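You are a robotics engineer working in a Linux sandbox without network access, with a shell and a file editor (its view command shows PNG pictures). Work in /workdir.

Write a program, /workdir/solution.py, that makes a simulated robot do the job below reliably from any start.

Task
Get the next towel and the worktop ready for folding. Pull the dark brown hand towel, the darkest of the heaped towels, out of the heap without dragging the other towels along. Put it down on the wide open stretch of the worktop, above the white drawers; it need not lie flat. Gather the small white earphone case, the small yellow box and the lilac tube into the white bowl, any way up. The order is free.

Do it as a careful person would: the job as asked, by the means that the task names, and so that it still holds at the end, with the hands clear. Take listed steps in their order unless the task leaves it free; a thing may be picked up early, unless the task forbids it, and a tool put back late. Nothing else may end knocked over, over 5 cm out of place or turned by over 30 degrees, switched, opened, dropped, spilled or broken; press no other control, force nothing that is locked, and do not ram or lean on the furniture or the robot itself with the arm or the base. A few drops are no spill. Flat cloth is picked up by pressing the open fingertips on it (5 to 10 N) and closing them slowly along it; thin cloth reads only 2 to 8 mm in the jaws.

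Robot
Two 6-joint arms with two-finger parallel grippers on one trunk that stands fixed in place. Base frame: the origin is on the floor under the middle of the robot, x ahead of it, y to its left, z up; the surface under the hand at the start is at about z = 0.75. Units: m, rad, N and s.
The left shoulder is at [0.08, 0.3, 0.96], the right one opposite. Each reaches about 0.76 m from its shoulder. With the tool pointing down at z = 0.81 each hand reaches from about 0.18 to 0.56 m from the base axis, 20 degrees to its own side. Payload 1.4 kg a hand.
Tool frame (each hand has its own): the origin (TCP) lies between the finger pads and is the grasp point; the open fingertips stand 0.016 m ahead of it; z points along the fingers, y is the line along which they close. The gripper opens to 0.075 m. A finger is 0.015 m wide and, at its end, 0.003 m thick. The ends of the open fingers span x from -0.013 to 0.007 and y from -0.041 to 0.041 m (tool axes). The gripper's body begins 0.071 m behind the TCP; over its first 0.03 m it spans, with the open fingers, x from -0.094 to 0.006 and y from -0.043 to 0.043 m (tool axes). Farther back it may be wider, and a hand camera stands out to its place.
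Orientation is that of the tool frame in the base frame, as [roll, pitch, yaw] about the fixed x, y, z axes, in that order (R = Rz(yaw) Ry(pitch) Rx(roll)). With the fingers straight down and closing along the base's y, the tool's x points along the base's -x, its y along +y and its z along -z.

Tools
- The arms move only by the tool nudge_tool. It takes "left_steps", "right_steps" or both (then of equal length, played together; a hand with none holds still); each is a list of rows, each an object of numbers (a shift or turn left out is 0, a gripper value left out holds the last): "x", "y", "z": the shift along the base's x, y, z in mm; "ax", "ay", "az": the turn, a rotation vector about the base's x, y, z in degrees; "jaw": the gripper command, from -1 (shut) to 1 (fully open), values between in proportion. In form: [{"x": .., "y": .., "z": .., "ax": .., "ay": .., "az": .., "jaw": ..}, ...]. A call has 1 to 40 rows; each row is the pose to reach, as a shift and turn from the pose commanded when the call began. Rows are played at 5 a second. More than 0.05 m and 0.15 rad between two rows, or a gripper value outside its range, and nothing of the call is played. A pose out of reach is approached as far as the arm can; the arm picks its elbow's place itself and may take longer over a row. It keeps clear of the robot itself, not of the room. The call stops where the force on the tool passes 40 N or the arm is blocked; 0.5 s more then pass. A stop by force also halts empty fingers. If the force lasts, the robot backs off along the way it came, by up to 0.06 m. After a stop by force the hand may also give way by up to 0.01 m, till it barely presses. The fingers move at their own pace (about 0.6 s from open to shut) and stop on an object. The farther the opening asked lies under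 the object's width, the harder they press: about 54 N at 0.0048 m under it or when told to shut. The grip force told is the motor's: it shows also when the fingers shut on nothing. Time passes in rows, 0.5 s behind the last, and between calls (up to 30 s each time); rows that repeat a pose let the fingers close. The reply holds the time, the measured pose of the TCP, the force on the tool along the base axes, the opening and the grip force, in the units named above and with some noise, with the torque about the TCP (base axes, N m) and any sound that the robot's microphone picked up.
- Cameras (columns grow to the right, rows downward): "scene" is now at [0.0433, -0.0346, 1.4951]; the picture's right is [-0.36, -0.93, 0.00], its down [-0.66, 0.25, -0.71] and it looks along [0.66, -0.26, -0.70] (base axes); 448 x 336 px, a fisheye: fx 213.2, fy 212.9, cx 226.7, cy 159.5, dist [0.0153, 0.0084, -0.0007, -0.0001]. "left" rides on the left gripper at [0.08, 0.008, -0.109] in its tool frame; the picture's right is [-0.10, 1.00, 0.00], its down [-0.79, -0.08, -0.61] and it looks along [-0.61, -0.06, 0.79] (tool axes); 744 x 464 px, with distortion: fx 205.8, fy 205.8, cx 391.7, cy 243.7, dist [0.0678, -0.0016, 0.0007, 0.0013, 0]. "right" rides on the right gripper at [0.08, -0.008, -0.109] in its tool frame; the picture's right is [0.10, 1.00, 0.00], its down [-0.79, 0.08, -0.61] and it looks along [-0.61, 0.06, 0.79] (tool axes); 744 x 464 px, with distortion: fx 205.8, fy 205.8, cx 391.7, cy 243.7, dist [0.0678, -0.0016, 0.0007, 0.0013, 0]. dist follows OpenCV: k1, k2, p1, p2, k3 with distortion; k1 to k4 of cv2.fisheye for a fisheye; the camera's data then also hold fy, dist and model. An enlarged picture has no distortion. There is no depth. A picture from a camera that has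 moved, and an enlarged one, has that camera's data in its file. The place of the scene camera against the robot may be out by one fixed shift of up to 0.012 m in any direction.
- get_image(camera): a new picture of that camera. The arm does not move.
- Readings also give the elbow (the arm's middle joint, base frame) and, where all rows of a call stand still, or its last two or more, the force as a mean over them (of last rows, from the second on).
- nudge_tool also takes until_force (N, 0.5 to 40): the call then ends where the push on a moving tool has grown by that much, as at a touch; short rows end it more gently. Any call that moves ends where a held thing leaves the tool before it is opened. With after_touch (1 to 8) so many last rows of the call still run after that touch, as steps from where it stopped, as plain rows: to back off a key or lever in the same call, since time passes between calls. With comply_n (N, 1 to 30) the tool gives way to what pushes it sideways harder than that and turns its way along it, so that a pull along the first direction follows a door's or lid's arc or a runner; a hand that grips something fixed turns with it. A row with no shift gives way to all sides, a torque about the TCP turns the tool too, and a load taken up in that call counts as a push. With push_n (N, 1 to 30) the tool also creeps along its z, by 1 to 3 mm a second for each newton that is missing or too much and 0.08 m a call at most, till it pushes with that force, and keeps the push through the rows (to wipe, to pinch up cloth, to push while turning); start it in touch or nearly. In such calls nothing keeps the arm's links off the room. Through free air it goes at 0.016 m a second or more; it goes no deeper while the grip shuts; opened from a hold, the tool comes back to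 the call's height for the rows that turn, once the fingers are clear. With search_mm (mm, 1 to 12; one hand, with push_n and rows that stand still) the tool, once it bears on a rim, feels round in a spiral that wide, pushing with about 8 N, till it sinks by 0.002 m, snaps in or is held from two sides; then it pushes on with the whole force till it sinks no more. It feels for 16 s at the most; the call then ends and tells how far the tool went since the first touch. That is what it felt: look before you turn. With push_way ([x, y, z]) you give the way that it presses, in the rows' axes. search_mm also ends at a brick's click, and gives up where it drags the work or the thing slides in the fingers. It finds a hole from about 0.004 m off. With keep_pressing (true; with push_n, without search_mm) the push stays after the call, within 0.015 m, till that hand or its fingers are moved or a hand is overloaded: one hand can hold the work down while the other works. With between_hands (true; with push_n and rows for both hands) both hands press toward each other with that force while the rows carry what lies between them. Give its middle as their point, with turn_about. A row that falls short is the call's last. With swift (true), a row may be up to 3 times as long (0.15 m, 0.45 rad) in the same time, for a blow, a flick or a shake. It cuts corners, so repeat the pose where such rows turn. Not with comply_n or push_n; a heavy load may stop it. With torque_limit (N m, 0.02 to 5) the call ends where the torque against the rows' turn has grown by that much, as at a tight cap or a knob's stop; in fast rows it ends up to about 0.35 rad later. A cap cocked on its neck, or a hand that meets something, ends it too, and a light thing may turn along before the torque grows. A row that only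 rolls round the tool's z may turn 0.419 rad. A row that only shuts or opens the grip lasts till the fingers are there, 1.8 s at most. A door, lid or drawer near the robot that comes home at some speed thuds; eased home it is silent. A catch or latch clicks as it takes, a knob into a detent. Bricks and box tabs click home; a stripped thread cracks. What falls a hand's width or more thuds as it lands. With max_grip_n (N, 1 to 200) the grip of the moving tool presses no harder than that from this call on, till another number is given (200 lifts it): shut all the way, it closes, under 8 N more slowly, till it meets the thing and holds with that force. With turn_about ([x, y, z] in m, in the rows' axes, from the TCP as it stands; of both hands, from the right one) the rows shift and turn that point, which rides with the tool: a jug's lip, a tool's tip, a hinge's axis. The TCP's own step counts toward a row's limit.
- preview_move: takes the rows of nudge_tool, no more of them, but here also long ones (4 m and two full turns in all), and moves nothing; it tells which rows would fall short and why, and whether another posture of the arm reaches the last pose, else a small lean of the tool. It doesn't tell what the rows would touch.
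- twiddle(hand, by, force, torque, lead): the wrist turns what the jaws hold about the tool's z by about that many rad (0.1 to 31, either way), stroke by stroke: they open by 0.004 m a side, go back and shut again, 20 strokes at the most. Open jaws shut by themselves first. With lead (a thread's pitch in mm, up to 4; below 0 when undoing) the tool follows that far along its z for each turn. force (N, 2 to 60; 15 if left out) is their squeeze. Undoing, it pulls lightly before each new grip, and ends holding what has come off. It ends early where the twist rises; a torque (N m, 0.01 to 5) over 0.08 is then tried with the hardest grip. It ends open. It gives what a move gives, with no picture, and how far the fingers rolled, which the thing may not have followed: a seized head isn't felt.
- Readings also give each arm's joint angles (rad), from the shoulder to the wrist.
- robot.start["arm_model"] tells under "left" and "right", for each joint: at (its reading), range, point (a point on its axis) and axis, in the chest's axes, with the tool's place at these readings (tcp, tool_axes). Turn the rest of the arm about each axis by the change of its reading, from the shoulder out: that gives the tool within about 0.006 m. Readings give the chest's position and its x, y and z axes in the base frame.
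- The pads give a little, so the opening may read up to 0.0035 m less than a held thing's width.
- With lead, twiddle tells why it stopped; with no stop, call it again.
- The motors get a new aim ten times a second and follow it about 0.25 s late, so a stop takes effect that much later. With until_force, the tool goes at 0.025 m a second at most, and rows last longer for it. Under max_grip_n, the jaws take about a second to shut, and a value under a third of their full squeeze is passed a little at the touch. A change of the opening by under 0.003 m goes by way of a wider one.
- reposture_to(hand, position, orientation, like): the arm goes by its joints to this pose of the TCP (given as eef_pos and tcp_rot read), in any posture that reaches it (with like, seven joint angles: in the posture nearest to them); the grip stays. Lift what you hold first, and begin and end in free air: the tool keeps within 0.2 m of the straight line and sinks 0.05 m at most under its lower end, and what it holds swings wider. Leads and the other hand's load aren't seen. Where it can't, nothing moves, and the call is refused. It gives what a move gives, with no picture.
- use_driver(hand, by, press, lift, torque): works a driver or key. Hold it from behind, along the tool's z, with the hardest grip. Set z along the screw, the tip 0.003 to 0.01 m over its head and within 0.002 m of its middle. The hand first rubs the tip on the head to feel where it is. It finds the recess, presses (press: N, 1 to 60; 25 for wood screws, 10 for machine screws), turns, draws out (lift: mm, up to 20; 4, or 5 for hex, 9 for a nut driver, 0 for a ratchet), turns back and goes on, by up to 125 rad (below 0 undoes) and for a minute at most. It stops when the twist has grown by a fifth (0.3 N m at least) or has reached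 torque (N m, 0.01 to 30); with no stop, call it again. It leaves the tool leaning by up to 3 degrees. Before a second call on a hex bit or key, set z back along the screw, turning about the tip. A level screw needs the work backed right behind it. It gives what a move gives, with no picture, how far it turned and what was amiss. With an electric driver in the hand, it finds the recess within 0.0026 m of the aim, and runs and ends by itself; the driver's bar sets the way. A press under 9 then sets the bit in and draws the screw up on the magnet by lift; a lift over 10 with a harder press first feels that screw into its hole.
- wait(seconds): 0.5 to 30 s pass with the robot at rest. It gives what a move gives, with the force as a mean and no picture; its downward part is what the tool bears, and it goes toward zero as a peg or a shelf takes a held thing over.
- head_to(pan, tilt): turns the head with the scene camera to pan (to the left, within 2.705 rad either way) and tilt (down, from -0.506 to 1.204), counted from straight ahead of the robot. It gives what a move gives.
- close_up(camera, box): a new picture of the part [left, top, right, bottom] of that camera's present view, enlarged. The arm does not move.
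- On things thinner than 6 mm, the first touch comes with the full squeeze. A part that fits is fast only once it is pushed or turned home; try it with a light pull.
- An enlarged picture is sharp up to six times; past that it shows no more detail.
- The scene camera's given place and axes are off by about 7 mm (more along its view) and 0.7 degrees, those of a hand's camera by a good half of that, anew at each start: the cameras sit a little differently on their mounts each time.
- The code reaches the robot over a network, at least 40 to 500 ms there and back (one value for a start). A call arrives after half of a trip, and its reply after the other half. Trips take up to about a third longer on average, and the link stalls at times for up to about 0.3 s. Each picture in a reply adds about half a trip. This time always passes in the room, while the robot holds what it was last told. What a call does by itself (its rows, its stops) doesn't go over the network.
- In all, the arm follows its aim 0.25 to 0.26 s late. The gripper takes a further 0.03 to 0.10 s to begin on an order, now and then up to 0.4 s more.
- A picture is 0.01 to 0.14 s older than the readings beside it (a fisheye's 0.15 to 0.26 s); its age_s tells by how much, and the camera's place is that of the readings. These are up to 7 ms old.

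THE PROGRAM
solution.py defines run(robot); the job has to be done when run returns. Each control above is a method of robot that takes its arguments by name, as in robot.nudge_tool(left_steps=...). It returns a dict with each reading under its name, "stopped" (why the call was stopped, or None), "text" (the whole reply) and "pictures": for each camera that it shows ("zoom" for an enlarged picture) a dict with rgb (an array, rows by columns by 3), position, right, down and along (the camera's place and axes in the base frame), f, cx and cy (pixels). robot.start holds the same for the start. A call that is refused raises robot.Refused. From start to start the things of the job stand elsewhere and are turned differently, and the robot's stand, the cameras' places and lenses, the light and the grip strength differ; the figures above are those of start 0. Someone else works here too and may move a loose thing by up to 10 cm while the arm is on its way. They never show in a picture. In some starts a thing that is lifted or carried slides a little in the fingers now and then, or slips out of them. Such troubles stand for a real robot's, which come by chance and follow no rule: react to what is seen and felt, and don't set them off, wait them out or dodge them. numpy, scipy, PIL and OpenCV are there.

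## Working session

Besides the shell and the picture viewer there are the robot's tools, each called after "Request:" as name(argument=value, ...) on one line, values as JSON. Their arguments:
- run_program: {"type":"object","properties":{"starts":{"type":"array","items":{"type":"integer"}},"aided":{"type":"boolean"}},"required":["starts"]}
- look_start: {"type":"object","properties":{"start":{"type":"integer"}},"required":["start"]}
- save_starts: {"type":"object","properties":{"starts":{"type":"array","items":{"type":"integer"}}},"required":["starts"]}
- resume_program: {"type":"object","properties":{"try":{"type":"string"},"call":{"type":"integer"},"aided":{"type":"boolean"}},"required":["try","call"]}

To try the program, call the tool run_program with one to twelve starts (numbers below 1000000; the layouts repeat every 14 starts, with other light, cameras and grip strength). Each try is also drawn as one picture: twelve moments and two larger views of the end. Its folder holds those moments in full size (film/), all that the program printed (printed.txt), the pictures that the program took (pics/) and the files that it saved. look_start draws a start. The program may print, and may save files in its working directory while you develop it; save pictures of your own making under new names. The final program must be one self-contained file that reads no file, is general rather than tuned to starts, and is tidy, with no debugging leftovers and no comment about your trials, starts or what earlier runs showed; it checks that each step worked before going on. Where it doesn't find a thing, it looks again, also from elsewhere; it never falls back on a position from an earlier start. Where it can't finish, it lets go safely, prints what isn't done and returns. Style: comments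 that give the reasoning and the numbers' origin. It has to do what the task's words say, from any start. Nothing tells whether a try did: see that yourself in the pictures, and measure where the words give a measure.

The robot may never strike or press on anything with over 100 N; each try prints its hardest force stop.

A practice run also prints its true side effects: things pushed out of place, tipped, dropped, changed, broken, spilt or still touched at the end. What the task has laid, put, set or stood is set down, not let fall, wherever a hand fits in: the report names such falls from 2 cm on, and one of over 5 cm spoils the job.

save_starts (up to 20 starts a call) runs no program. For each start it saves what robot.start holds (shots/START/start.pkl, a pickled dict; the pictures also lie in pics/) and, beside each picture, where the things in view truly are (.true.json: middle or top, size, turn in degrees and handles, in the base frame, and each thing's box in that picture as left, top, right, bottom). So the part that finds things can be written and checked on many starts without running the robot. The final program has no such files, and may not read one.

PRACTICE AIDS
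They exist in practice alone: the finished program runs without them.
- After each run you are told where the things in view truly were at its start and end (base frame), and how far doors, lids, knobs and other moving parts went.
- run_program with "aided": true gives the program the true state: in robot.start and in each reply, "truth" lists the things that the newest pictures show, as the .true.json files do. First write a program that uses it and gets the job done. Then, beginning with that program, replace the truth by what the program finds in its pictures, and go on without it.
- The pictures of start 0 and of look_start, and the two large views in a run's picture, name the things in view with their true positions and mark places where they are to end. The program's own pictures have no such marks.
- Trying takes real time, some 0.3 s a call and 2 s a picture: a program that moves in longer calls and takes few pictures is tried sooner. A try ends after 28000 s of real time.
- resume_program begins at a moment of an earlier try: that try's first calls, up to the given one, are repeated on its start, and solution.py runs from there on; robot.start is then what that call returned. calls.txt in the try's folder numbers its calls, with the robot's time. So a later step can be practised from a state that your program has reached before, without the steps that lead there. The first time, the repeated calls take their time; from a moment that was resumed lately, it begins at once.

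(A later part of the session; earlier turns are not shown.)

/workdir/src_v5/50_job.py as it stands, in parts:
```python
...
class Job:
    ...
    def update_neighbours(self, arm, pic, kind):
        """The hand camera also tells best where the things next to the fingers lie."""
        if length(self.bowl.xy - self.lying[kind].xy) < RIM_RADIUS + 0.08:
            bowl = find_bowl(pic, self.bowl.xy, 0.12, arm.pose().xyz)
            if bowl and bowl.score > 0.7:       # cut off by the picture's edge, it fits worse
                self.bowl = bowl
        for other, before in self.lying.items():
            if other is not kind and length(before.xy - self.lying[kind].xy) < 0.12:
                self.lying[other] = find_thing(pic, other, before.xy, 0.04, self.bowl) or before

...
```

```bash
cd /workdir; grep -h "find_bowl pic" runs/03[5-9]_*/log.txt runs/040_*/log.txt | grep "0.120 \[" | sed 's/.*find_bowl pic//' | cut -c1-140 | awk '{print $NF, $0}' | sort | head -50
```

```text
0.553)  [0.51  0.063] 0.120 [ 0.437 -0.093  0.87 ] -> ([0.503 0.061], 0.752, [-0.034 -0.031], 0.553)
0.557)  [0.505 0.112] 0.120 [ 0.465 -0.042  0.9  ] -> ([0.534 0.147], 0.743, [-0.216 -0.147], 0.557)
0.563)  [0.514 0.104] 0.120 [ 0.459 -0.047  0.898] -> ([0.51  0.107], 0.748, [-0.037  0.019], 0.563)
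0.570)  [0.504 0.111] 0.120 [ 0.466 -0.04   0.885] -> ([0.555 0.143], 0.745, [-0.249 -0.011], 0.570)
0.580)  [ 0.553 -0.006] 0.120 [ 0.539 -0.12   0.892] -> ([0.567 0.051], 0.748, [-0.256  0.033], 0.580)
0.584)  [0.51  0.063] 0.120 [ 0.465 -0.068  0.883] -> ([0.507 0.056], 0.748, [-0.008 -0.015], 0.584)
0.589)  [0.51  0.062] 0.120 [ 0.482 -0.032  0.905] -> ([0.533 0.051], 0.749, [0.023 0.082], 0.589)
0.589)  [0.517 0.103] 0.120 [ 0.453 -0.047  0.897] -> ([0.511 0.112], 0.749, [-0.044  0.02 ], 0.589)
0.592)  [0.519 0.103] 0.120 [ 0.453 -0.046  0.897] -> ([0.51  0.111], 0.751, [-0.041  0.033], 0.592)
0.598)  [0.51  0.063] 0.120 [ 0.461 -0.07   0.885] -> ([0.508 0.054], 0.747, [-0.006 -0.012], 0.598)
0.619)  [0.51  0.063] 0.120 [ 0.483 -0.032  0.905] -> ([0.543 0.049], 0.746, [0.036 0.1  ], 0.619)
0.634)  [0.514 0.104] 0.120 [0.499 0.006 0.918] -> ([0.545 0.112], 0.744, [-0.017  0.14 ], 0.634)
0.651)  [0.506 0.065] 0.120 [ 0.447 -0.09   0.881] -> ([0.509 0.059], 0.751, [-0.004  0.01 ], 0.651)
0.652)  [0.561 0.007] 0.120 [ 0.452 -0.075  0.913] -> ([0.549 0.001], 0.758, [ 0.011 -0.019], 0.652)
0.653)  [0.514 0.104] 0.120 [0.495 0.008 0.915] -> ([0.539 0.112], 0.749, [-0.037  0.131], 0.653)
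0.663)  [0.51  0.111] 0.120 [0.496 0.01  0.901] -> ([0.537 0.114], 0.748, [-0.04   0.125], 0.663)
0.673)  [0.545 0.112] 0.120 [ 0.438 -0.039  0.898] -> ([0.517 0.111], 0.745, [-0.032  0.027], 0.673)
0.718)  [0.514 0.104] 0.120 [0.459 0.02  0.897] -> ([0.536 0.092], 0.743, [0.037 0.115], 0.718)
0.724)  [0.517 0.111] 0.120 [0.459 0.027 0.893] -> ([0.517 0.103], 0.746, [-0.017  0.048], 0.724)
0.735)  [0.51  0.062] 0.120 [0.478 0.086 0.902] -> ([0.504 0.062], 0.757, [-0.051 -0.014], 0.735)
0.736)  [0.51  0.063] 0.120 [0.474 0.088 0.903] -> ([0.502 0.063], 0.755, [-0.049 -0.033], 0.736)
0.736)  [0.511 0.112] 0.120 [0.459 0.026 0.896] -> ([0.519 0.103], 0.746, [-0.01   0.053], 0.736)
0.757)  [0.549 0.001] 0.120 [ 0.505 -0.04   0.898] -> ([0.548 0.004], 0.756, [ 0.036 -0.029], 0.757)
0.761)  [0.509 0.063] 0.120 [ 0.486 -0.082  0.92 ] -> ([0.505 0.062], 0.753, [-0.002  0.015], 0.761)
0.767)  [0.535 0.05 ] 0.120 [0.366 0.011 0.882] -> ([0.538 0.04 ], 0.754, [-0.009 -0.051], 0.767)
0.770)  [0.552 0.012] 0.120 [0.481 0.005 0.897] -> ([0.55  0.009], 0.754, [ 0.035 -0.037], 0.770)
0.777)  [0.494 0.049] 0.120 [ 0.491 -0.113  0.929] -> ([0.478 0.038], 0.754, [ 0.008 -0.069], 0.777)
0.789)  [0.538 0.048] 0.120 [0.487 0.04  0.896] -> ([0.523 0.074], 0.753, [ 0.042 -0.028], 0.789)
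0.792)  [0.48  0.054] 0.120 [0.444 0.058 0.899] -> ([0.485 0.048], 0.757, [-0.007 -0.037], 0.792)
0.793)  [0.494 0.049] 0.120 [ 0.386 -0.054  0.879] -> ([0.48  0.054], 0.753, [ 0.042 -0.009], 0.793)
0.798)  [0.477 0.036] 0.120 [0.453 0.009 0.901] -> ([0.481 0.045], 0.756, [ 0.007 -0.062], 0.798)
0.798)  [0.494 0.049] 0.120 [0.463 0.018 0.897] -> ([0.482 0.042], 0.756, [ 0.006 -0.043], 0.798)
0.804)  [0.527 0.144] 0.120 [0.501 0.173 0.9  ] -> ([0.525 0.151], 0.755, [-0.05  -0.054], 0.804)
0.810)  [0.494 0.049] 0.120 [0.464 0.016 0.898] -> ([0.482 0.043], 0.756, [-0.004 -0.039], 0.810)
0.814)  [0.504 0.111] 0.120 [0.45  0.098 0.894] -> ([0.498 0.112], 0.755, [0.054 0.008], 0.814)
0.818)  [0.505 0.062] 0.120 [0.455 0.046 0.894] -> ([0.504 0.059], 0.751, [-0.012  0.006], 0.818)
0.818)  [0.534 0.159] 0.120 [0.487 0.145 0.913] -> ([0.516 0.171], 0.754, [ 0.023 -0.036], 0.818)
0.822)  [0.515 0.107] 0.120 [0.499 0.004 0.903] -> ([0.504 0.111], 0.752, [0.073 0.002], 0.822)
0.824)  [0.549 0.001] 0.120 [0.508 0.009 0.898] -> ([0.545 0.008], 0.756, [ 0.025 -0.03 ], 0.824)
0.828)  [0.538 0.048] 0.120 [0.486 0.082 0.896] -> ([0.525 0.061], 0.754, [-0.015 -0.035], 0.828)
0.828)  [0.555 0.082] 0.120 [0.499 0.094 0.897] -> ([0.536 0.064], 0.754, [ 0.011 -0.008], 0.828)
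0.831)  [0.555 0.082] 0.120 [0.499 0.049 0.895] -> ([0.543 0.081], 0.757, [ 0.062 -0.039], 0.831)
0.833)  [0.509 0.063] 0.120 [ 0.481 -0.039  0.923] -> ([0.506 0.065], 0.754, [-0.029  0.005], 0.833)
0.836)  [0.478 0.038] 0.120 [ 0.446 -0.051  0.896] -> ([0.477 0.039], 0.756, [ 0.004 -0.062], 0.836)
0.841)  [0.494 0.049] 0.120 [0.443 0.058 0.901] -> ([0.475 0.039], 0.750, [-0.053  0.03 ], 0.841)
0.841)  [0.524 0.058] 0.120 [0.505 0.052 0.9  ] -> ([0.524 0.08 ], 0.753, [ 0.034 -0.03 ], 0.841)
0.844)  [0.514 0.104] 0.120 [0.468 0.081 0.899] -> ([0.501 0.118], 0.753, [ 0.039 -0.006], 0.844)
0.850)  [0.515 0.109] 0.120 [0.495 0.007 0.908] -> ([0.505 0.112], 0.752, [0.076 0.003], 0.850)
0.851)  [0.527 0.144] 0.120 [0.522 0.118 0.917] -> ([0.527 0.148], 0.755, [-0.055 -0.054], 0.851)
0.854)  [0.514 0.104] 0.120 [0.476 0.08  0.902] -> ([0.501 0.122], 0.756, [0.028 0.   ], 0.854)
```

```bash
cd /workdir; cat src/20_see.py | sed -n 1,260p
```

```text
# ------------------------------------------------------------------ pictures

def project(pic, points):
    """Pixel (column, row) of base-frame points; NaN where the lens cannot see them."""
    rays = np.asarray(points, float) - pic["position"]
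    x, y, z = (rays @ np.asarray(pic[axis]) for axis in ("right", "down", "along"))
    if pic.get("model") == "fisheye":
        off_axis = np.hypot(x, y) + 1e-12
        angle = np.arctan2(off_axis, z)
        bent = angle * (1 + sum(k * angle ** (2 * i + 2) for i, k in enumerate(pic["dist"])))
        u, v = x * bent / off_axis, y * bent / off_axis
    else:
        # Past 68 degrees off the axis the distortion polynomial no longer holds.
        z = np.where(np.hypot(x, y) < 2.5 * z, z, np.nan)
        u, v = x / z, y / z
        if "dist" in pic:
            k1, k2, p1, p2, k3 = pic["dist"]
            r2 = u * u + v * v
            gain = 1 + r2 * (k1 + r2 * (k2 + r2 * k3))
            u, v = (u * gain + 2 * p1 * u * v + p2 * (r2 + 2 * u * u),
                    v * gain + 2 * p2 * u * v + p1 * (r2 + 2 * v * v))
    return np.stack([pic["cx"] + pic["f"] * u, pic["cy"] + pic.get("fy", pic["f"]) * v], -1)


class Plan:
    """A picture laid onto a level plane: a square map, rows along x, columns along y.

    light, red and blue are logarithms relative to the worktop's own colour (red
    and blue against green), which takes out exposure and colour cast.
    """

    def __init__(self, pic, centre, half, z, cell):
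        self.eye, self.z, self.cell = np.asarray(pic["position"]), z, cell
        steps = np.arange(-round(half / cell), round(half / cell) + 1) * cell
        self.xy = np.stack(np.meshgrid(steps, steps, indexing="ij"), -1) + centre
        pixels = np.nan_to_num(project(pic, at(self.xy, z)) - 0.5, nan=-9).astype(np.float32)
        rows, columns = pic["rgb"].shape[:2]
        self.seen = np.all((pixels >= 1) & (pixels <= (columns - 2, rows - 2)), -1)
        calm = cv2.GaussianBlur(pic["rgb"].astype(np.float32), (0, 0), 0.6)
        logs = np.log(2 + cv2.remap(calm, pixels[..., 0], pixels[..., 1], cv2.INTER_LINEAR))
        self.light = logs.mean(-1)
        self.red, self.blue = logs[..., 0] - logs[..., 1], logs[..., 2] - logs[..., 1]
        # The worktop is the commonest of the bright surfaces in any map made here.
        if self.seen.any():
            bright = self.seen & (self.light > np.percentile(self.light[self.seen], 90) - 0.5)
            for layer in (self.light, self.red, self.blue):
                layer -= np.median(layer[bright])

    def sample(self, layer, xy):
        """A layer's values at base-frame places."""
        cells = np.moveaxis((xy - self.xy[0, 0]) / self.cell, -1, 0)
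        return ndimage.map_coordinates(np.asarray(layer, np.float32), cells, order=1)

    def cast(self, points):
        """Where points in space show in this map."""
        rays = points - self.eye
        return self.eye[:2] + rays[..., :2] * (self.z - self.eye[2]) / rays[..., 2:]

    def smooth(self, layer, metres):
        return cv2.GaussianBlur(layer.astype(np.float32), (0, 0), metres / self.cell)

    def disc(self, metres):
        size = 2 * max(1, round(metres / self.cell)) + 1
        return cv2.getStructuringElement(cv2.MORPH_ELLIPSE, (size, size))

    def grow(self, mask, metres):
        return cv2.dilate(mask.astype(np.uint8), self.disc(metres)) > 0

    def without_specks(self, mask, metres):
        return self.grow(~self.grow(~mask, metres), metres)

    def distance_to(self, mask):
        return cv2.distanceTransform((~mask).astype(np.uint8), cv2.DIST_L2, 5) * self.cell

    def dark(self):
        """Fingers, towels and gaps: under half as bright as the worktop."""
        return self.smooth(self.light, 0.0015) < -0.75

    def yellow(self):
        """0 to 1.  The box has blue -0.95 and red 0.16; the wooden floor blue -0.2."""
        return np.clip((-self.smooth(self.blue, 0.001) - 0.3) / 0.3, 0, 1) * (self.light > -1.3)

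    def lilac(self):
        """0 to 1.  The tube has red 0.10, blue 0.20 and light -0.2; the towels are darker."""
        tint = self.smooth(self.red + self.blue, 0.0015)
        bluish = self.smooth(self.blue, 0.0015) > 0.03
        return np.clip((tint - 0.08) / 0.14, 0, 1) * bluish * (self.light > -0.9)

    def rise(self, layer, blur):
        """By how much a layer rises for each millimetre along x and along y."""
        return np.stack(np.gradient(self.smooth(layer, blur), self.cell * 1000))

    def edges(self, layer, faint, ignore=False):
        """A layer's rise, levelled to about 1 where it beats `faint`.

        Levelling makes a faint edge all round count for more than a strong bit of one.
        """
        rise = self.rise(layer, 0.0012)
        rise /= np.sqrt((rise ** 2).sum(0) + faint ** 2)
        return rise * ~self.grow(~self.seen | ignore, 0.002)

    def facing(self, edges, slack):
        """For each of 16 headings: how strongly an edge within `slack` rises that way."""
        strength = np.hypot(*edges) + 1e-6
        layers = []
        for x, y in direction(np.arange(16) * np.pi / 8):
            # The fourth power of the cosine leaves half at 33 degrees off the heading.
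            agree = np.clip((edges[0] * x + edges[1] * y) / strength, 0, 1)
            layer = (strength * agree ** 4).astype(np.float32)
            layers.append(cv2.dilate(layer, self.disc(slack)) if slack else layer)
        return np.array(layers)

    def peaks(self, score, allowed, count):
        """The places of the best few local maxima of a score."""
        score = np.where(allowed & self.seen, score, -1).astype(np.float32)
        tops = np.argwhere((score == cv2.dilate(score, self.disc(0.02))) & (score > 0))
        return [self.xy[cell] for cell in sorted(map(tuple, tops), key=lambda c: -score[c])[:count]]


def match_outline(plan, layers, corners, count, strict=True):
    """For each cell, 0 to 1: how well edges that rise inward follow a convex outline there.

    A thing in full view has edges on every side: if strict, the weakest third counts for half.
    """
    ring = cv2.convexHull(corners.astype(np.float32), clockwise=False)[:, 0].astype(float)
    ring = np.vstack([ring, ring[:1]])
    way = np.r_[0, np.cumsum(length(np.diff(ring, axis=0)))]
    marks = np.linspace(0, way[-1], count, endpoint=False)
    points = np.stack([np.interp(marks, way, ring[:, i]) for i in (0, 1)], -1)
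    inward = turned(np.roll(points, -1, 0) - np.roll(points, 1, 0), np.pi / 2)
    faces = np.round(heading(inward) / (np.pi / 8)).astype(int) % 16
    moved = [cv2.warpAffine(layers[face], np.array([[1, 0, -y], [0, 1, -x]]), layers.shape[1:])
             for face, (x, y) in zip(faces, points / plan.cell)]
    each = count // 6
    sixths = np.array([sum(moved[i:i + each]) / each for i in range(0, count, each)])
    weakest = (sixths + np.roll(sixths, 1, 0)).min(0) / 2
    return (sixths.mean(0) + weakest) / 2 if strict else sixths.mean(0)


# ------------------------------------------------------------------ the small things

def outline_of(kind, extra=0.0):
    """The rounded rectangle that a thing shows from above, its length along x."""
    inner = (np.array([kind.length, kind.width]) - kind.margin + extra) / 2 - kind.corner
    return np.array([np.sign(direction(quarter + np.pi / 4)) * inner
                     + kind.corner * direction(quarter + part)
                     for quarter in np.arange(4) * np.pi / 2 for part in (0, np.pi / 4, np.pi / 2)])


def thing_edges(plan, kind):
    """Box and tube have their colour; the white case only the contact shadow round it."""
    if kind is not CASE:
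        return plan.edges(plan.yellow() if kind is BOX else plan.lilac(), 0.06)
    coloured = plan.grow(plan.yellow() + plan.lilac() > 0.5, 0.002)
    # Grain and soft shadows rise by under 0.02 a mm, the case's edge by 0.03 to 0.15.
    return plan.edges(np.maximum(plan.light, -0.9), 0.025, coloured)


def socket_bonus(plan):
    """0 to 0.3 for small dark marks, like the 8 x 3 mm socket on top of the case.

    Under the hand's shadow a part of the case's outline fades, but the socket never does.
    """
    light = plan.smooth(plan.light, 0.0008)
    closed = cv2.morphologyEx(light, cv2.MORPH_CLOSE, plan.disc(0.004))
    return 0.3 * np.clip(plan.smooth(closed - light, 0.001) / 0.25, 0, 1) * (closed > -0.5)


def clutter(plan, seen):
    """The fine detail in a ring 22 to 45 mm round the case, leaving out the fingers and things.

    It is under 0.011 on the worktop, and about 0.025 at the drawers' handles and edges.
    """
    detail = np.abs(plan.smooth(plan.light, 0.0008) - plan.smooth(plan.light, 0.003))
    known = plan.without_specks(plan.dark(), 0.003) | (plan.yellow() + plan.lilac() > 0.5)
    away = length(np.maximum(np.abs(turned(plan.xy - seen.xy, -seen.yaw)) - (0.02, 0.01), 0))
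    ring = (away > 0.022) & (away < 0.045) & ~plan.grow(known | ~plan.seen, 0.008)
    return detail[ring].mean() if ring.any() else 0.03


def fit_thing(pic, kind, near, floor):
    """Fit the thing's solid outline, as this camera would see it, within 15 mm of a guess."""
    plan = Plan(pic, near, 0.07, floor + kind.height / 2, 0.001)
    edges = thing_edges(plan, kind)
    loose = plan.facing(edges, 0.002)
    sharp = (loose + plan.facing(edges, 0)) / 2
    # Rounded things show less of their height than a sharp box does.
    heights = (floor + kind.corner / 2, floor + kind.height - kind.corner / 2)
    bonus = np.where(length(plan.xy - near) < 0.015, 0.0, -2.0)
    if kind is CASE:
        top = plan.cast(at(near, floor + kind.height)) - near
        bonus += plan.sample(socket_bonus(plan), plan.xy + top)

    def fit(yaw, layers):
        solid = np.vstack([at(turned(outline_of(kind), yaw) + near, z) for z in heights])
        score = match_outline(plan, layers, plan.cast(solid) - near, 36) + bonus
        best = np.unravel_index(score.argmax(), score.shape)
        return Seen(plan.xy[best], yaw, score[best])

    rough = best_of(fit(yaw, sharp) for yaw in np.radians(np.arange(0, 180, 12)))
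    fine = best_of(fit(rough.yaw + turn, sharp) for turn in np.radians((-6, -3, 0, 3, 6)))
    doubt = 25 * max(0, clutter(plan, fine) - 0.01) if kind is CASE and floor == TABLE else 0
    return fine._replace(score=fit(fine.yaw, loose).score - doubt)


def find_thing(pic, kind, centre, radius, bowl=None, inside=False):
    """The best match for a small thing within a circle, or None.

    Given a bowl, only what shows beside its opening counts, or else only what shows inside.
    """
    floor = TABLE + FLOOR_HEIGHT * inside
    plan = Plan(pic, centre, radius + 0.04, floor + kind.height / 2, 0.002)
    layers = plan.facing(thing_edges(plan, kind), 0.004)
    score = np.max([match_outline(plan, layers, turned(outline_of(kind, 0.003), yaw), 24)
                    for yaw in np.radians(np.arange(0, 180, 18))], axis=0)
    if kind is CASE:
        score += cv2.dilate(socket_bonus(plan), plan.disc(0.012))
    where = length(plan.xy - centre) <= radius
    if bowl:
        middle, rim = plan.cast(at([bowl.xy, bowl.xy + (RIM_RADIUS, 0)], TABLE + RIM_HEIGHT))
        where &= (length(plan.xy - middle) < length(rim - middle)) == inside
    guesses = plan.peaks(score, where, 8 if kind is CASE and radius > 0.15 else 3)
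    fits = [fit_thing(pic, kind, guess, floor) for guess in guesses]
    # A thing in full view scores 0.8 to 1.2, one half hidden 0.6, and the case in the shadow
    # right under the hand 0.5.  Marks on the worktop stay under 0.55, shadows in the bowl
    # under 0.66, and a wide search also meets handles and such, which reach 0.7.
    least = 0.75 if radius > 0.15 else 0.58
    if kind is CASE and radius < 0.1:
        least = 0.68 if inside else 0.46
    return best_of(fit for fit in fits if fit.score > least)


def free_end(pic, hand, opening):
    """Where the held tube's end on the camera's side is, in tool axes.

    The tube is as wide as the jaws' opening, so its width in the picture tells its distance.
    """
    axes = {axis: pic[axis] @ hand.axes for axis in ("right", "down", "along")}
    in_tool_axes = dict(pic, position=(pic["position"] - hand.xyz) @ hand.axes, **axes)
    plan = Plan(in_tool_axes, np.array([0.02, 0.0]), 0.06, 0.008, 0.001)    # at the fingertips
    widths = (plan.lilac() * (np.abs(plan.xy[..., 1]) < 0.025)).sum(1) * plan.cell
    rows = np.flatnonzero(widths > opening / 2)[-15:]
    if not rows.size:
        return np.zeros(3)
    end = np.array([plan.xy[rows[-1], 0, 0], 0, plan.z])
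    return plan.eye + (end - plan.eye) * opening / np.median(widths[rows])


def find_bowl(pic, centre, radius, pivot=None):
    """The bowl within a circle, or None: a sharp edge on a ring of the rim's size.

    A hand camera is tilted against its reading, about the TCP (the pivot), and sags
    unread on a stretched arm.  Both change the rim's outline and are fitted with it, so
    that the result tells where the bowl is for this hand.
    """
    plan = Plan(pic, centre, radius + 0.15, TABLE + RIM_HEIGHT, 0.002)
    # Only sharp edges count, whichever way they rise: the shading inside is soft.
    fine, coarse = (plan.rise(np.maximum(plan.light, -0.6), blur) for blur in (0.0012, 0.004))
    sharp = np.maximum(np.hypot(*fine) - np.hypot(*coarse), 0)
    edges = fine / (np.hypot(*fine) + 1e-6) * sharp / np.hypot(sharp, 0.005)
```

```bash
cd /workdir; sed -i 's/if bowl and bowl.score > 0.7:       # cut off/if bowl and bowl.score > 0.75:      # cut off/' src/50_job.py; grep -n "bowl.score" src/50_job.py; ./build.sh final; awk 'length>100' solution.py | wc -l; wc -l solution.py; python3 -m pyflakes solution.py 2>/dev/null; timeout 500 python3 dev/fake.py 0 4 | tail -20; cp solution.py dev/final_v5.py; rm -rf src_v5; cp -r src src_v5; grep -n -i "truth\|debug\|open(" solution.py
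```

```text
158:            if bowl and bowl.score > 0.75:      # cut off by the picture's edge, it fits worse
1365 solution.py
0
1365 solution.py
Done.
0 107 53 case r z0.767 l20 r0 o17 > l44 [ 10. -20.] t-30 z0.781 |  box r z0.767 l20 r0 o17 > l44 [10. 25.] t0 z0.789 | tube r z0.767 l20 r0 o17 > l40 [-20. -20.] t-30 z0.798
Done.
4 105 52 case l z0.766 l0 r0 o17 > l0 [  0. -15.] t45 z0.771 |  box l z0.766 l0 r0 o17 > l0 [ 0. 30.] t45 z0.780 | tube l z0.767 l10 r0 o17 > l8 [ 10. -20.] t45 z0.799
```

Request:
run_program(starts=[6007,6008,6009,6010,6011,6012,6013,6014,6015,6016,6017,6018], aided=false)

```text
start 6007: the program ran to its end; ended at 155 s after 119 calls; force stops 0; side effects: none; picture: runs/041_start6007/film.png
truly, at the start (base frame, m): dark brown hand towel middle [0.38, -0.735, 0.763], its own corners [[0.344, -0.887, 0.753], [0.214, -0.615, 0.754], [0.214, -0.685, 0.754], [0.311, -0.89, 0.759]], 27% lying open; folding top top [0.643, -0.276, 0.75], turned -135.0 degrees; white earphone case middle [0.38, -0.197, 0.763], turned 174.0 degrees; white bowl middle [0.556, 0.001, 0.781], turned -138.0 degrees; yellow plaster box middle [0.444, -0.16, 0.763], turned 71.0 degrees; lilac hand cream tube middle [0.329, -0.117, 0.758], turned 102.0 degrees; slate grey hand towel middle [0.242, -0.699, 0.816], its own corners [[0.383, -0.777, 0.837], [0.122, -0.541, 0.735], [0.051, -0.669, 0.819], [0.264, -0.922, 0.753]], 26% lying open; top white drawer unit drawer middle [0.424, -0.24, 0.639], slid to 0.0 (shut 0.0, open 0.475)
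truly, at the end (base frame, m): dark brown hand towel middle [0.634, -0.35, 0.785], its own corners [[0.73, -0.273, 0.755], [0.551, -0.327, 0.753], [0.616, -0.424, 0.753], [0.722, -0.347, 0.753]], 16% lying open; folding top top [0.643, -0.276, 0.75], turned -135.0 degrees; white earphone case middle [0.561, -0.009, 0.77], turned -171.0 degrees; white bowl middle [0.555, 0.002, 0.781], turned -138.0 degrees; yellow plaster box middle [0.542, 0.027, 0.774], turned 118.0 degrees; lilac hand cream tube middle [0.528, -0.011, 0.791], turned 111.0 degrees; black brush case middle [-0.107, -0.614, 0.788], turned -135.0 degrees; clear box lid middle [-0.166, -0.666, 0.833], turned to -0.0 degrees (shut 0.0, open 100.0); grey make-up box middle [-0.153, -0.659, 0.786], turned -135.0 degrees; slate grey hand towel middle [0.25, -0.69, 0.804], its own corners [[0.401, -0.747, 0.817], [0.121, -0.541, 0.734], [0.051, -0.67, 0.819], [0.273, -0.904, 0.753]], 26% lying open; clear storage box middle [-0.165, -0.667, 0.79], turned -135.0 degrees; dark mauve bath towel middle [0.223, -0.754, 0.783], its own corners [[0.484, -0.731, 0.754], [-0.001, -0.757, 0.753], [0.014, -0.664, 0.808], [0.45, -0.679, 0.826]], 12% lying open; face towel carton middle [-0.206, -0.716, 0.789], turned -135.0 degrees; mauve grey bath towel middle [0.196, -0.848, 0.815], its own corners [[0.446, -0.79, 0.754], [-0.024, -0.707, 0.811], [-0.04, -0.791, 0.814], [0.449, -0.81, 0.829]], 13% lying open; black hair clip middle [-0.116, -0.873, 0.758], turned -151.0 degrees; black lipstick middle [0.099, -0.97, 0.825], turned -35.0 degrees
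truly, parts that move: top white drawer unit drawer slides from 0 (shut) to 475 (open) mm: 0 at the start, 0 to 0 on the way, 0 at the end; clear box lid turns from 0 (shut) to 100 (open) degrees: -0 at the start, -0 to -0 on the way, -0 at the end; pale blue case lid turns from 0 (shut) to 100 (open) degrees: -0 at the start, -0 to -0 on the way, -0 at the end; second white drawer unit drawer slides from 0 (shut) to 475 (open) mm: -0 at the start, -0 to -0 on the way, -0 at the end; third white drawer unit drawer slides from 0 (shut) to 475 (open) mm: 0 at the start, 0 to 0 on the way, 0 at the end; trolley castor turns from 0 (shut) to 360 (open) degrees: 0 at the start, 0 to 0 on the way, 0 at the end; trolley wheel turns from 0 (shut) to 360 (open) degrees: 0 at the start, 0 to 0 on the way, 0 at the end; right white cupboard door turns from 0 (shut) to 108 (open) degrees: 0 at the start, 0 to 0 on the way, 0 at the end
Done.

start 6008: the program ran to its end; ended at 176 s after 149 calls; force stops 0; side effects: none; picture: runs/041_start6008/film.png
truly, at the start (base frame, m): dark brown hand towel middle [0.274, -0.77, 0.763], its own corners [[0.238, -0.922, 0.753], [0.108, -0.651, 0.754], [0.108, -0.721, 0.754], [0.205, -0.925, 0.759]], 27% lying open; folding top top [0.537, -0.311, 0.75], turned -135.0 degrees; white earphone case middle [0.234, -0.282, 0.763], turned -80.0 degrees; white bowl middle [0.485, 0.067, 0.781], turned 85.0 degrees; yellow plaster box middle [0.353, -0.076, 0.763], turned 140.0 degrees; lilac hand cream tube middle [0.457, -0.178, 0.758], turned 129.0 degrees; top white drawer unit drawer middle [0.318, -0.275, 0.639], slid to 0.0 (shut 0.0, open 0.475)
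truly, at the end (base frame, m): dark brown hand towel middle [0.603, -0.361, 0.783], its own corners [[0.688, -0.439, 0.754], [0.537, -0.229, 0.754], [0.545, -0.33, 0.754], [0.749, -0.437, 0.753]], 20% lying open; folding top top [0.537, -0.311, 0.75], turned -135.0 degrees; white earphone case middle [0.488, 0.053, 0.77], turned 17.0 degrees; white bowl middle [0.485, 0.067, 0.781], turned 85.0 degrees; yellow plaster box middle [0.463, 0.093, 0.776], turned 134.0 degrees; lilac hand cream tube middle [0.469, 0.052, 0.792], turned 135.0 degrees; slate grey hand towel middle [0.143, -0.726, 0.804], its own corners [[0.292, -0.784, 0.817], [0.014, -0.577, 0.734], [-0.055, -0.705, 0.819], [0.166, -0.941, 0.753]], 26% lying open; dark mauve bath towel middle [0.116, -0.79, 0.783], its own corners [[0.376, -0.771, 0.754], [-0.107, -0.792, 0.753], [-0.092, -0.699, 0.808], [0.34, -0.715, 0.829]], 12% lying open; black brush case middle [-0.213, -0.649, 0.788], turned -135.0 degrees; mauve grey bath towel middle [0.089, -0.884, 0.815], its own corners [[0.34, -0.828, 0.754], [-0.129, -0.743, 0.811], [-0.147, -0.826, 0.813], [0.344, -0.846, 0.829]], 13% lying open; clear box lid middle [-0.272, -0.701, 0.833], turned to -0.0 degrees (shut 0.0, open 100.0); grey make-up box middle [-0.259, -0.694, 0.786], turned -135.0 degrees; clear storage box middle [-0.271, -0.702, 0.79], turned -135.0 degrees; face towel carton middle [-0.312, -0.752, 0.789], turned -135.0 degrees
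truly, parts that move: top white drawer unit drawer slides from 0 (shut) to 475 (open) mm: 0 at the start, 0 to 0 on the way, 0 at the end; clear box lid turns from 0 (shut) to 100 (open) degrees: -0 at the start, -0 to -0 on the way, -0 at the end; second white drawer unit drawer slides from 0 (shut) to 475 (open) mm: -0 at the start, -0 to -0 on the way, -0 at the end; third white drawer unit drawer slides from 0 (shut) to 475 (open) mm: 0 at the start, 0 to 0 on the way, 0 at the end; trolley castor turns from 0 (shut) to 360 (open) degrees: 0 at the start, 0 to 0 on the way, 0 at the end; trolley wheel turns from 0 (shut) to 360 (open) degrees: 0 at the start, 0 to 0 on the way, 0 at the end; right white cupboard door turns from 0 (shut) to 108 (open) degrees: 0 at the start, 0 to 0 on the way, 0 at the end; left arm of the rose gold glasses turns from 0 (shut) to 90 (open) degrees: 0.5 at the start, 0.5 to 0.7 on the way, 0.7 at the end
yellow box: it is not in the fingers
Done.

start 6009: the program ran to its end; ended at 144 s after 121 calls; force stops 0; side effects: none; picture: runs/041_start6009/film.png
truly, at the start (base frame, m): dark brown hand towel middle [0.309, -0.735, 0.763], its own corners [[0.274, -0.887, 0.753], [0.143, -0.615, 0.754], [0.143, -0.685, 0.754], [0.241, -0.89, 0.759]], 27% lying open; folding top top [0.573, -0.276, 0.75], turned -135.0 degrees; white earphone case middle [0.366, -0.054, 0.763], turned 166.0 degrees; white bowl middle [0.508, 0.107, 0.781], turned 43.0 degrees; yellow plaster box middle [0.327, -0.173, 0.763], turned 77.0 degrees; lilac hand cream tube middle [0.487, -0.203, 0.758], turned 178.0 degrees; top white drawer unit drawer middle [0.353, -0.24, 0.639], slid to 0.0 (shut 0.0, open 0.475)
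truly, at the end (base frame, m): dark brown hand towel middle [0.618, -0.304, 0.78], its own corners [[0.639, -0.335, 0.753], [0.619, -0.181, 0.754], [0.516, -0.263, 0.753], [0.653, -0.393, 0.753]], 20% lying open; folding top top [0.573, -0.276, 0.75], turned -135.0 degrees; white earphone case middle [0.505, 0.124, 0.77], turned -173.0 degrees; white bowl middle [0.508, 0.107, 0.781], turned 44.0 degrees; yellow plaster box middle [0.514, 0.087, 0.773], turned 110.0 degrees; lilac hand cream tube middle [0.483, 0.12, 0.792], turned 136.0 degrees; slate grey hand towel middle [0.177, -0.688, 0.804], its own corners [[0.325, -0.744, 0.817], [0.048, -0.542, 0.732], [-0.02, -0.67, 0.819], [0.204, -0.9, 0.753]], 26% lying open; dark mauve bath towel middle [0.151, -0.752, 0.783], its own corners [[0.407, -0.722, 0.754], [-0.071, -0.757, 0.753], [-0.057, -0.664, 0.808], [0.371, -0.671, 0.827]], 12% lying open; black brush case middle [-0.178, -0.614, 0.788], turned -135.0 degrees; clear box lid middle [-0.237, -0.666, 0.833], turned to -0.0 degrees (shut 0.0, open 100.0); mauve grey bath towel middle [0.125, -0.846, 0.814], its own corners [[0.373, -0.781, 0.755], [-0.095, -0.708, 0.811], [-0.111, -0.791, 0.814], [0.378, -0.805, 0.828]], 13% lying open; grey make-up box middle [-0.223, -0.659, 0.786], turned -135.0 degrees; clear storage box middle [-0.235, -0.667, 0.79], turned -135.0 degrees; face towel carton middle [-0.276, -0.716, 0.789], turned -135.0 degrees; black lipstick middle [0.028, -0.97, 0.825], turned -35.0 degrees; black hair clip middle [-0.187, -0.873, 0.758], turned -151.0 degrees
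truly, parts that move: top white drawer unit drawer slides from 0 (shut) to 475 (open) mm: 0 at the start, 0 to 0 on the way, 0 at the end; clear box lid turns from 0 (shut) to 100 (open) degrees: -0 at the start, -0 to -0 on the way, -0 at the end; second white drawer unit drawer slides from 0 (shut) to 475 (open) mm: -0 at the start, -0 to -0 on the way, -0 at the end; trolley castor turns from 0 (shut) to 360 (open) degrees: 0 at the start, 0 to 0 on the way, 0 at the end; trolley wheel turns from 0 (shut) to 360 (open) degrees: 0 at the start, 0 to 0 on the way, 0 at the end; third white drawer unit drawer slides from 0 (shut) to 475 (open) mm: 0 at the start, 0 to 0 on the way, 0 at the end; right white cupboard door turns from 0 (shut) to 108 (open) degrees: 0 at the start, 0 to 0 on the way, 0 at the end; left arm of the silver glasses turns from 0 (shut) to 90 (open) degrees: 0.5 at the start, 0.5 to 0.7 on the way, 0.7 at the end
Done.

start 6010: the program ran to its end; ended at 143 s after 119 calls; force stops 0; side effects: none; picture: runs/041_start6010/film.png
truly, at the start (base frame, m): dark brown hand towel middle [0.738, -0.401, 0.763], its own corners [[0.821, -0.534, 0.753], [0.536, -0.434, 0.754], [0.586, -0.484, 0.754], [0.799, -0.559, 0.759]], 27% lying open; folding top top [0.6, 0.11, 0.75], turned -90.0 degrees; white earphone case middle [0.369, 0.077, 0.763], turned -94.0 degrees; white bowl middle [0.34, 0.253, 0.781], turned -16.0 degrees; yellow plaster box middle [0.293, 0.108, 0.763], turned 79.0 degrees; lilac hand cream tube middle [0.466, 0.031, 0.758], turned 61.0 degrees
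truly, at the end (base frame, m): dark brown hand towel middle [0.627, 0.01, 0.786], its own corners [[0.553, 0.003, 0.754], [0.555, 0.009, 0.759], [0.571, -0.034, 0.757], [0.68, 0.012, 0.753]], 17% lying open; folding top top [0.6, 0.11, 0.75], turned -90.0 degrees; white earphone case middle [0.349, 0.231, 0.774], turned 33.0 degrees; white bowl middle [0.34, 0.253, 0.781], turned -16.0 degrees; yellow plaster box middle [0.333, 0.274, 0.774], turned 120.0 degrees; lilac hand cream tube middle [0.346, 0.252, 0.797], turned 66.0 degrees; clear box lid middle [0.303, -0.738, 0.833], turned to -0.0 degrees (shut 0.0, open 100.0); black brush case middle [0.308, -0.66, 0.788], turned -90.0 degrees; grey make-up box middle [0.308, -0.724, 0.786], turned -90.0 degrees; lilac face cloth middle [-0.109, -0.801, 0.753], its own corners [[-0.273, -0.651, 0.753], [-0.259, -0.953, 0.753], [0.045, -0.945, 0.753], [0.031, -0.643, 0.753]], 100% lying open; clear storage box middle [0.305, -0.738, 0.79], turned -90.0 degrees; sponge middle [0.1, -0.9, 0.766]; face towel carton middle [0.311, -0.802, 0.789], turned -90.0 degrees; trolley castor middle [0.557, 0.583, 0.778], turned to 0.0 degrees (shut 0.0, open 360.0); trolley wheel middle [0.552, 0.583, 0.765], turned to 0.0 degrees (shut 0.0, open 360.0)
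truly, parts that move: clear box lid turns from 0 (shut) to 100 (open) degrees: -0 at the start, -0 to -0 on the way, -0 at the end; trolley castor turns from 0 (shut) to 360 (open) degrees: 0 at the start, 0 to 0 on the way, 0 at the end; trolley wheel turns from 0 (shut) to 360 (open) degrees: 0 at the start, 0 to 0 on the way, 0 at the end; left arm of the rose gold glasses turns from 0 (shut) to 90 (open) degrees: 0.5 at the start, 0.5 to 0.7 on the way, 0.7 at the end; right arm of the rose gold glasses turns from 0 (shut) to 90 (open) degrees: -0 at the start, -0 to -0 on the way, -0 at the end
Done.

start 6011: the program ran to its end; ended at 197 s after 146 calls; force stops 0; side effects: none; picture: runs/041_start6011/film.png
truly, at the start (base frame, m): dark brown hand towel middle [0.274, -0.77, 0.763], its own corners [[0.238, -0.922, 0.753], [0.107, -0.651, 0.754], [0.108, -0.721, 0.754], [0.205, -0.925, 0.759]], 27% lying open; folding top top [0.537, -0.311, 0.75], turned -135.0 degrees; white earphone case middle [0.247, -0.134, 0.763], turned 66.0 degrees; white bowl middle [0.494, 0.083, 0.781], turned -142.0 degrees; yellow plaster box middle [0.334, -0.095, 0.763], turned 169.0 degrees; lilac hand cream tube middle [0.408, -0.262, 0.758], turned -147.0 degrees; top white drawer unit drawer middle [0.318, -0.275, 0.639], slid to 0.0 (shut 0.0, open 0.475)
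truly, at the end (base frame, m): dark brown hand towel middle [0.629, -0.333, 0.785], its own corners [[0.744, -0.227, 0.754], [0.532, -0.323, 0.753], [0.593, -0.395, 0.754], [0.718, -0.321, 0.754]], 18% lying open; folding top top [0.537, -0.311, 0.75], turned -135.0 degrees; white earphone case middle [0.508, 0.063, 0.775], turned -175.0 degrees; white bowl middle [0.494, 0.083, 0.781], turned -142.0 degrees; yellow plaster box middle [0.485, 0.112, 0.775], turned -75.0 degrees; lilac hand cream tube middle [0.476, 0.057, 0.793], turned 5.0 degrees; slate grey hand towel middle [0.144, -0.725, 0.804], its own corners [[0.295, -0.784, 0.816], [0.015, -0.576, 0.735], [-0.055, -0.705, 0.819], [0.166, -0.941, 0.753]], 26% lying open; dark mauve bath towel middle [0.117, -0.79, 0.783], its own corners [[0.38, -0.772, 0.754], [-0.107, -0.792, 0.753], [-0.092, -0.699, 0.808], [0.344, -0.715, 0.825]], 12% lying open; black brush case middle [-0.214, -0.649, 0.788], turned -135.0 degrees; mauve grey bath towel middle [0.089, -0.884, 0.815], its own corners [[0.341, -0.829, 0.754], [-0.13, -0.743, 0.811], [-0.147, -0.826, 0.813], [0.344, -0.846, 0.829]], 13% lying open; clear box lid middle [-0.272, -0.701, 0.833], turned to -0.0 degrees (shut 0.0, open 100.0); grey make-up box middle [-0.259, -0.694, 0.786], turned -135.0 degrees; clear storage box middle [-0.271, -0.702, 0.79], turned -135.0 degrees
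truly, parts that move: top white drawer unit drawer slides from 0 (shut) to 475 (open) mm: 0 at the start, 0 to 0 on the way, 0 at the end; clear box lid turns from 0 (shut) to 100 (open) degrees: -0 at the start, -0 to -0 on the way, -0 at the end; second white drawer unit drawer slides from 0 (shut) to 475 (open) mm: -0 at the start, -0 to -0 on the way, -0 at the end; third white drawer unit drawer slides from 0 (shut) to 475 (open) mm: 0 at the start, 0 to 0 on the way, 0 at the end; trolley castor turns from 0 (shut) to 360 (open) degrees: 0 at the start, 0 to 0 on the way, 0 at the end; trolley wheel turns from 0 (shut) to 360 (open) degrees: 0 at the start, 0 to 0 on the way, 0 at the end; right white cupboard door turns from 0 (shut) to 108 (open) degrees: 0 at the start, 0 to 0 on the way, 0 at the end
lilac tube: stopped in row 8 (right hand): the held thing left the tool; the commanded pose is now the measured one
Done.

start 6012: the program ran to its end; ended at 149 s after 119 calls; force stops 0; side effects: none; picture: runs/041_start6012/film.png
truly, at the start (base frame, m): dark brown hand towel middle [0.274, -0.77, 0.763], its own corners [[0.238, -0.922, 0.753], [0.107, -0.651, 0.754], [0.108, -0.721, 0.754], [0.205, -0.925, 0.759]], 27% lying open; folding top top [0.537, -0.311, 0.75], turned -135.0 degrees; white earphone case middle [0.268, -0.255, 0.763], turned 116.0 degrees; white bowl middle [0.473, 0.094, 0.781], turned 142.0 degrees; yellow plaster box middle [0.351, -0.108, 0.763], turned 174.0 degrees; lilac hand cream tube middle [0.373, -0.229, 0.758], turned 76.0 degrees; top white drawer unit drawer middle [0.318, -0.275, 0.639], slid to 0.0 (shut 0.0, open 0.475); slate grey hand towel middle [0.136, -0.734, 0.816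], its own corners [[0.277, -0.812, 0.837], [0.016, -0.576, 0.735], [-0.055, -0.704, 0.819], [0.158, -0.957, 0.753]], 26% lying open
truly, at the end (base frame, m): dark brown hand towel middle [0.615, -0.384, 0.783], its own corners [[0.652, -0.394, 0.753], [0.593, -0.281, 0.753], [0.553, -0.389, 0.753], [0.705, -0.381, 0.754]], 17% lying open; folding top top [0.537, -0.311, 0.75], turned -135.0 degrees; white earphone case middle [0.479, 0.078, 0.772], turned -166.0 degrees; white bowl middle [0.473, 0.094, 0.781], turned 142.0 degrees; yellow plaster box middle [0.462, 0.122, 0.775], turned 124.0 degrees; lilac hand cream tube middle [0.486, 0.092, 0.793], turned 138.0 degrees; slate grey hand towel middle [0.141, -0.725, 0.805], its own corners [[0.289, -0.786, 0.817], [0.014, -0.577, 0.733], [-0.055, -0.705, 0.819], [0.166, -0.939, 0.753]], 26% lying open; dark mauve bath towel middle [0.115, -0.789, 0.783], its own corners [[0.367, -0.745, 0.754], [-0.107, -0.792, 0.753], [-0.093, -0.699, 0.808], [0.335, -0.71, 0.83]], 12% lying open; black brush case middle [-0.214, -0.649, 0.788], turned -135.0 degrees; mauve grey bath towel middle [0.089, -0.883, 0.814], its own corners [[0.336, -0.819, 0.754], [-0.13, -0.743, 0.811], [-0.147, -0.826, 0.814], [0.341, -0.841, 0.828]], 13% lying open; clear box lid middle [-0.272, -0.701, 0.833], turned to -0.0 degrees (shut 0.0, open 100.0); grey make-up box middle [-0.259, -0.694, 0.786], turned -135.0 degrees; clear storage box middle [-0.271, -0.702, 0.79], turned -135.0 degrees; face towel carton middle [-0.312, -0.752, 0.789], turned -135.0 degrees; black lipstick middle [-0.007, -1.006, 0.825], turned -35.0 degrees
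truly, parts that move: top white drawer unit drawer slides from 0 (shut) to 475 (open) mm: 0 at the start, 0 to 0 on the way, 0 at the end; clear box lid turns from 0 (shut) to 100 (open) degrees: -0 at the start, -0 to -0 on the way, -0 at the end; second white drawer unit drawer slides from 0 (shut) to 475 (open) mm: -0 at the start, -0 to -0 on the way, -0 at the end; third white drawer unit drawer slides from 0 (shut) to 475 (open) mm: 0 at the start, 0 to 0 on the way, 0 at the end; trolley castor turns from 0 (shut) to 360 (open) degrees: 0 at the start, 0 to 0 on the way, 0 at the end; trolley wheel turns from 0 (shut) to 360 (open) degrees: 0 at the start, 0 to 0 on the way, 0 at the end; right white cupboard door turns from 0 (shut) to 108 (open) degrees: 0 at the start, 0 to 0 on the way, 0 at the end; left arm of the rose gold glasses turns from 0 (shut) to 90 (open) degrees: 0.5 at the start, 0.5 to 0.7 on the way, 0.7 at the end
Done.

start 6013: the program ran to its end; ended at 176 s after 134 calls; force stops 0; side effects: none; picture: runs/041_start6013/film.png
truly, at the start (base frame, m): dark brown hand towel middle [0.345, -0.77, 0.763], its own corners [[0.309, -0.922, 0.753], [0.178, -0.651, 0.754], [0.178, -0.721, 0.754], [0.276, -0.925, 0.759]], 27% lying open; folding top top [0.608, -0.311, 0.75], turned -135.0 degrees; white earphone case middle [0.344, -0.177, 0.763], turned -49.0 degrees; white bowl middle [0.53, 0.065, 0.781], turned -146.0 degrees; yellow plaster box middle [0.388, -0.05, 0.763], turned 98.0 degrees; lilac hand cream tube middle [0.47, -0.182, 0.758], turned -49.0 degrees; top white drawer unit drawer middle [0.388, -0.275, 0.639], slid to 0.0 (shut 0.0, open 0.475)
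truly, at the end (base frame, m): dark brown hand towel middle [0.613, -0.359, 0.774], its own corners [[0.657, -0.356, 0.753], [0.631, -0.241, 0.754], [0.512, -0.338, 0.753], [0.705, -0.413, 0.753]], 23% lying open; folding top top [0.608, -0.311, 0.75], turned -135.0 degrees; white earphone case middle [0.537, 0.051, 0.77], turned 15.0 degrees; white bowl middle [0.53, 0.065, 0.781], turned -146.0 degrees; yellow plaster box middle [0.513, 0.086, 0.775], turned 109.0 degrees; lilac hand cream tube middle [0.508, 0.043, 0.791], turned -50.0 degrees; slate grey hand towel middle [0.213, -0.723, 0.804], its own corners [[0.361, -0.778, 0.817], [0.084, -0.577, 0.733], [0.015, -0.705, 0.819], [0.239, -0.937, 0.753]], 26% lying open; black brush case middle [-0.143, -0.649, 0.788], turned -135.0 degrees; clear box lid middle [-0.201, -0.701, 0.833], turned to -0.0 degrees (shut 0.0, open 100.0); dark mauve bath towel middle [0.186, -0.788, 0.783], its own corners [[0.445, -0.759, 0.754], [-0.036, -0.793, 0.753], [-0.022, -0.699, 0.808], [0.407, -0.707, 0.829]], 12% lying open; grey make-up box middle [-0.188, -0.694, 0.786], turned -135.0 degrees; clear storage box middle [-0.2, -0.702, 0.79], turned -135.0 degrees; mauve grey bath towel middle [0.161, -0.882, 0.814], its own corners [[0.409, -0.819, 0.755], [-0.059, -0.743, 0.811], [-0.075, -0.826, 0.814], [0.413, -0.84, 0.827]], 13% lying open; face towel carton middle [-0.241, -0.752, 0.789], turned -135.0 degrees
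truly, parts that move: top white drawer unit drawer slides from 0 (shut) to 475 (open) mm: 0 at the start, 0 to 0 on the way, 0 at the end; clear box lid turns from 0 (shut) to 100 (open) degrees: -0 at the start, -0 to -0 on the way, -0 at the end; second white drawer unit drawer slides from 0 (shut) to 475 (open) mm: -0 at the start, -0 to -0 on the way, -0 at the end; third white drawer unit drawer slides from 0 (shut) to 475 (open) mm: 0 at the start, 0 to 0 on the way, 0 at the end; trolley castor turns from 0 (shut) to 360 (open) degrees: 0 at the start, 0 to 0 on the way, 0 at the end; trolley wheel turns from 0 (shut) to 360 (open) degrees: 0 at the start, 0 to 0 on the way, 0 at the end; right white cupboard door turns from 0 (shut) to 108 (open) degrees: 0 at the start, 0 to 0 on the way, 0 at the end; left arm of the rose gold glasses turns from 0 (shut) to 90 (open) degrees: 0.5 at the start, 0.5 to 0.7 on the way, 0.7 at the end
Done.

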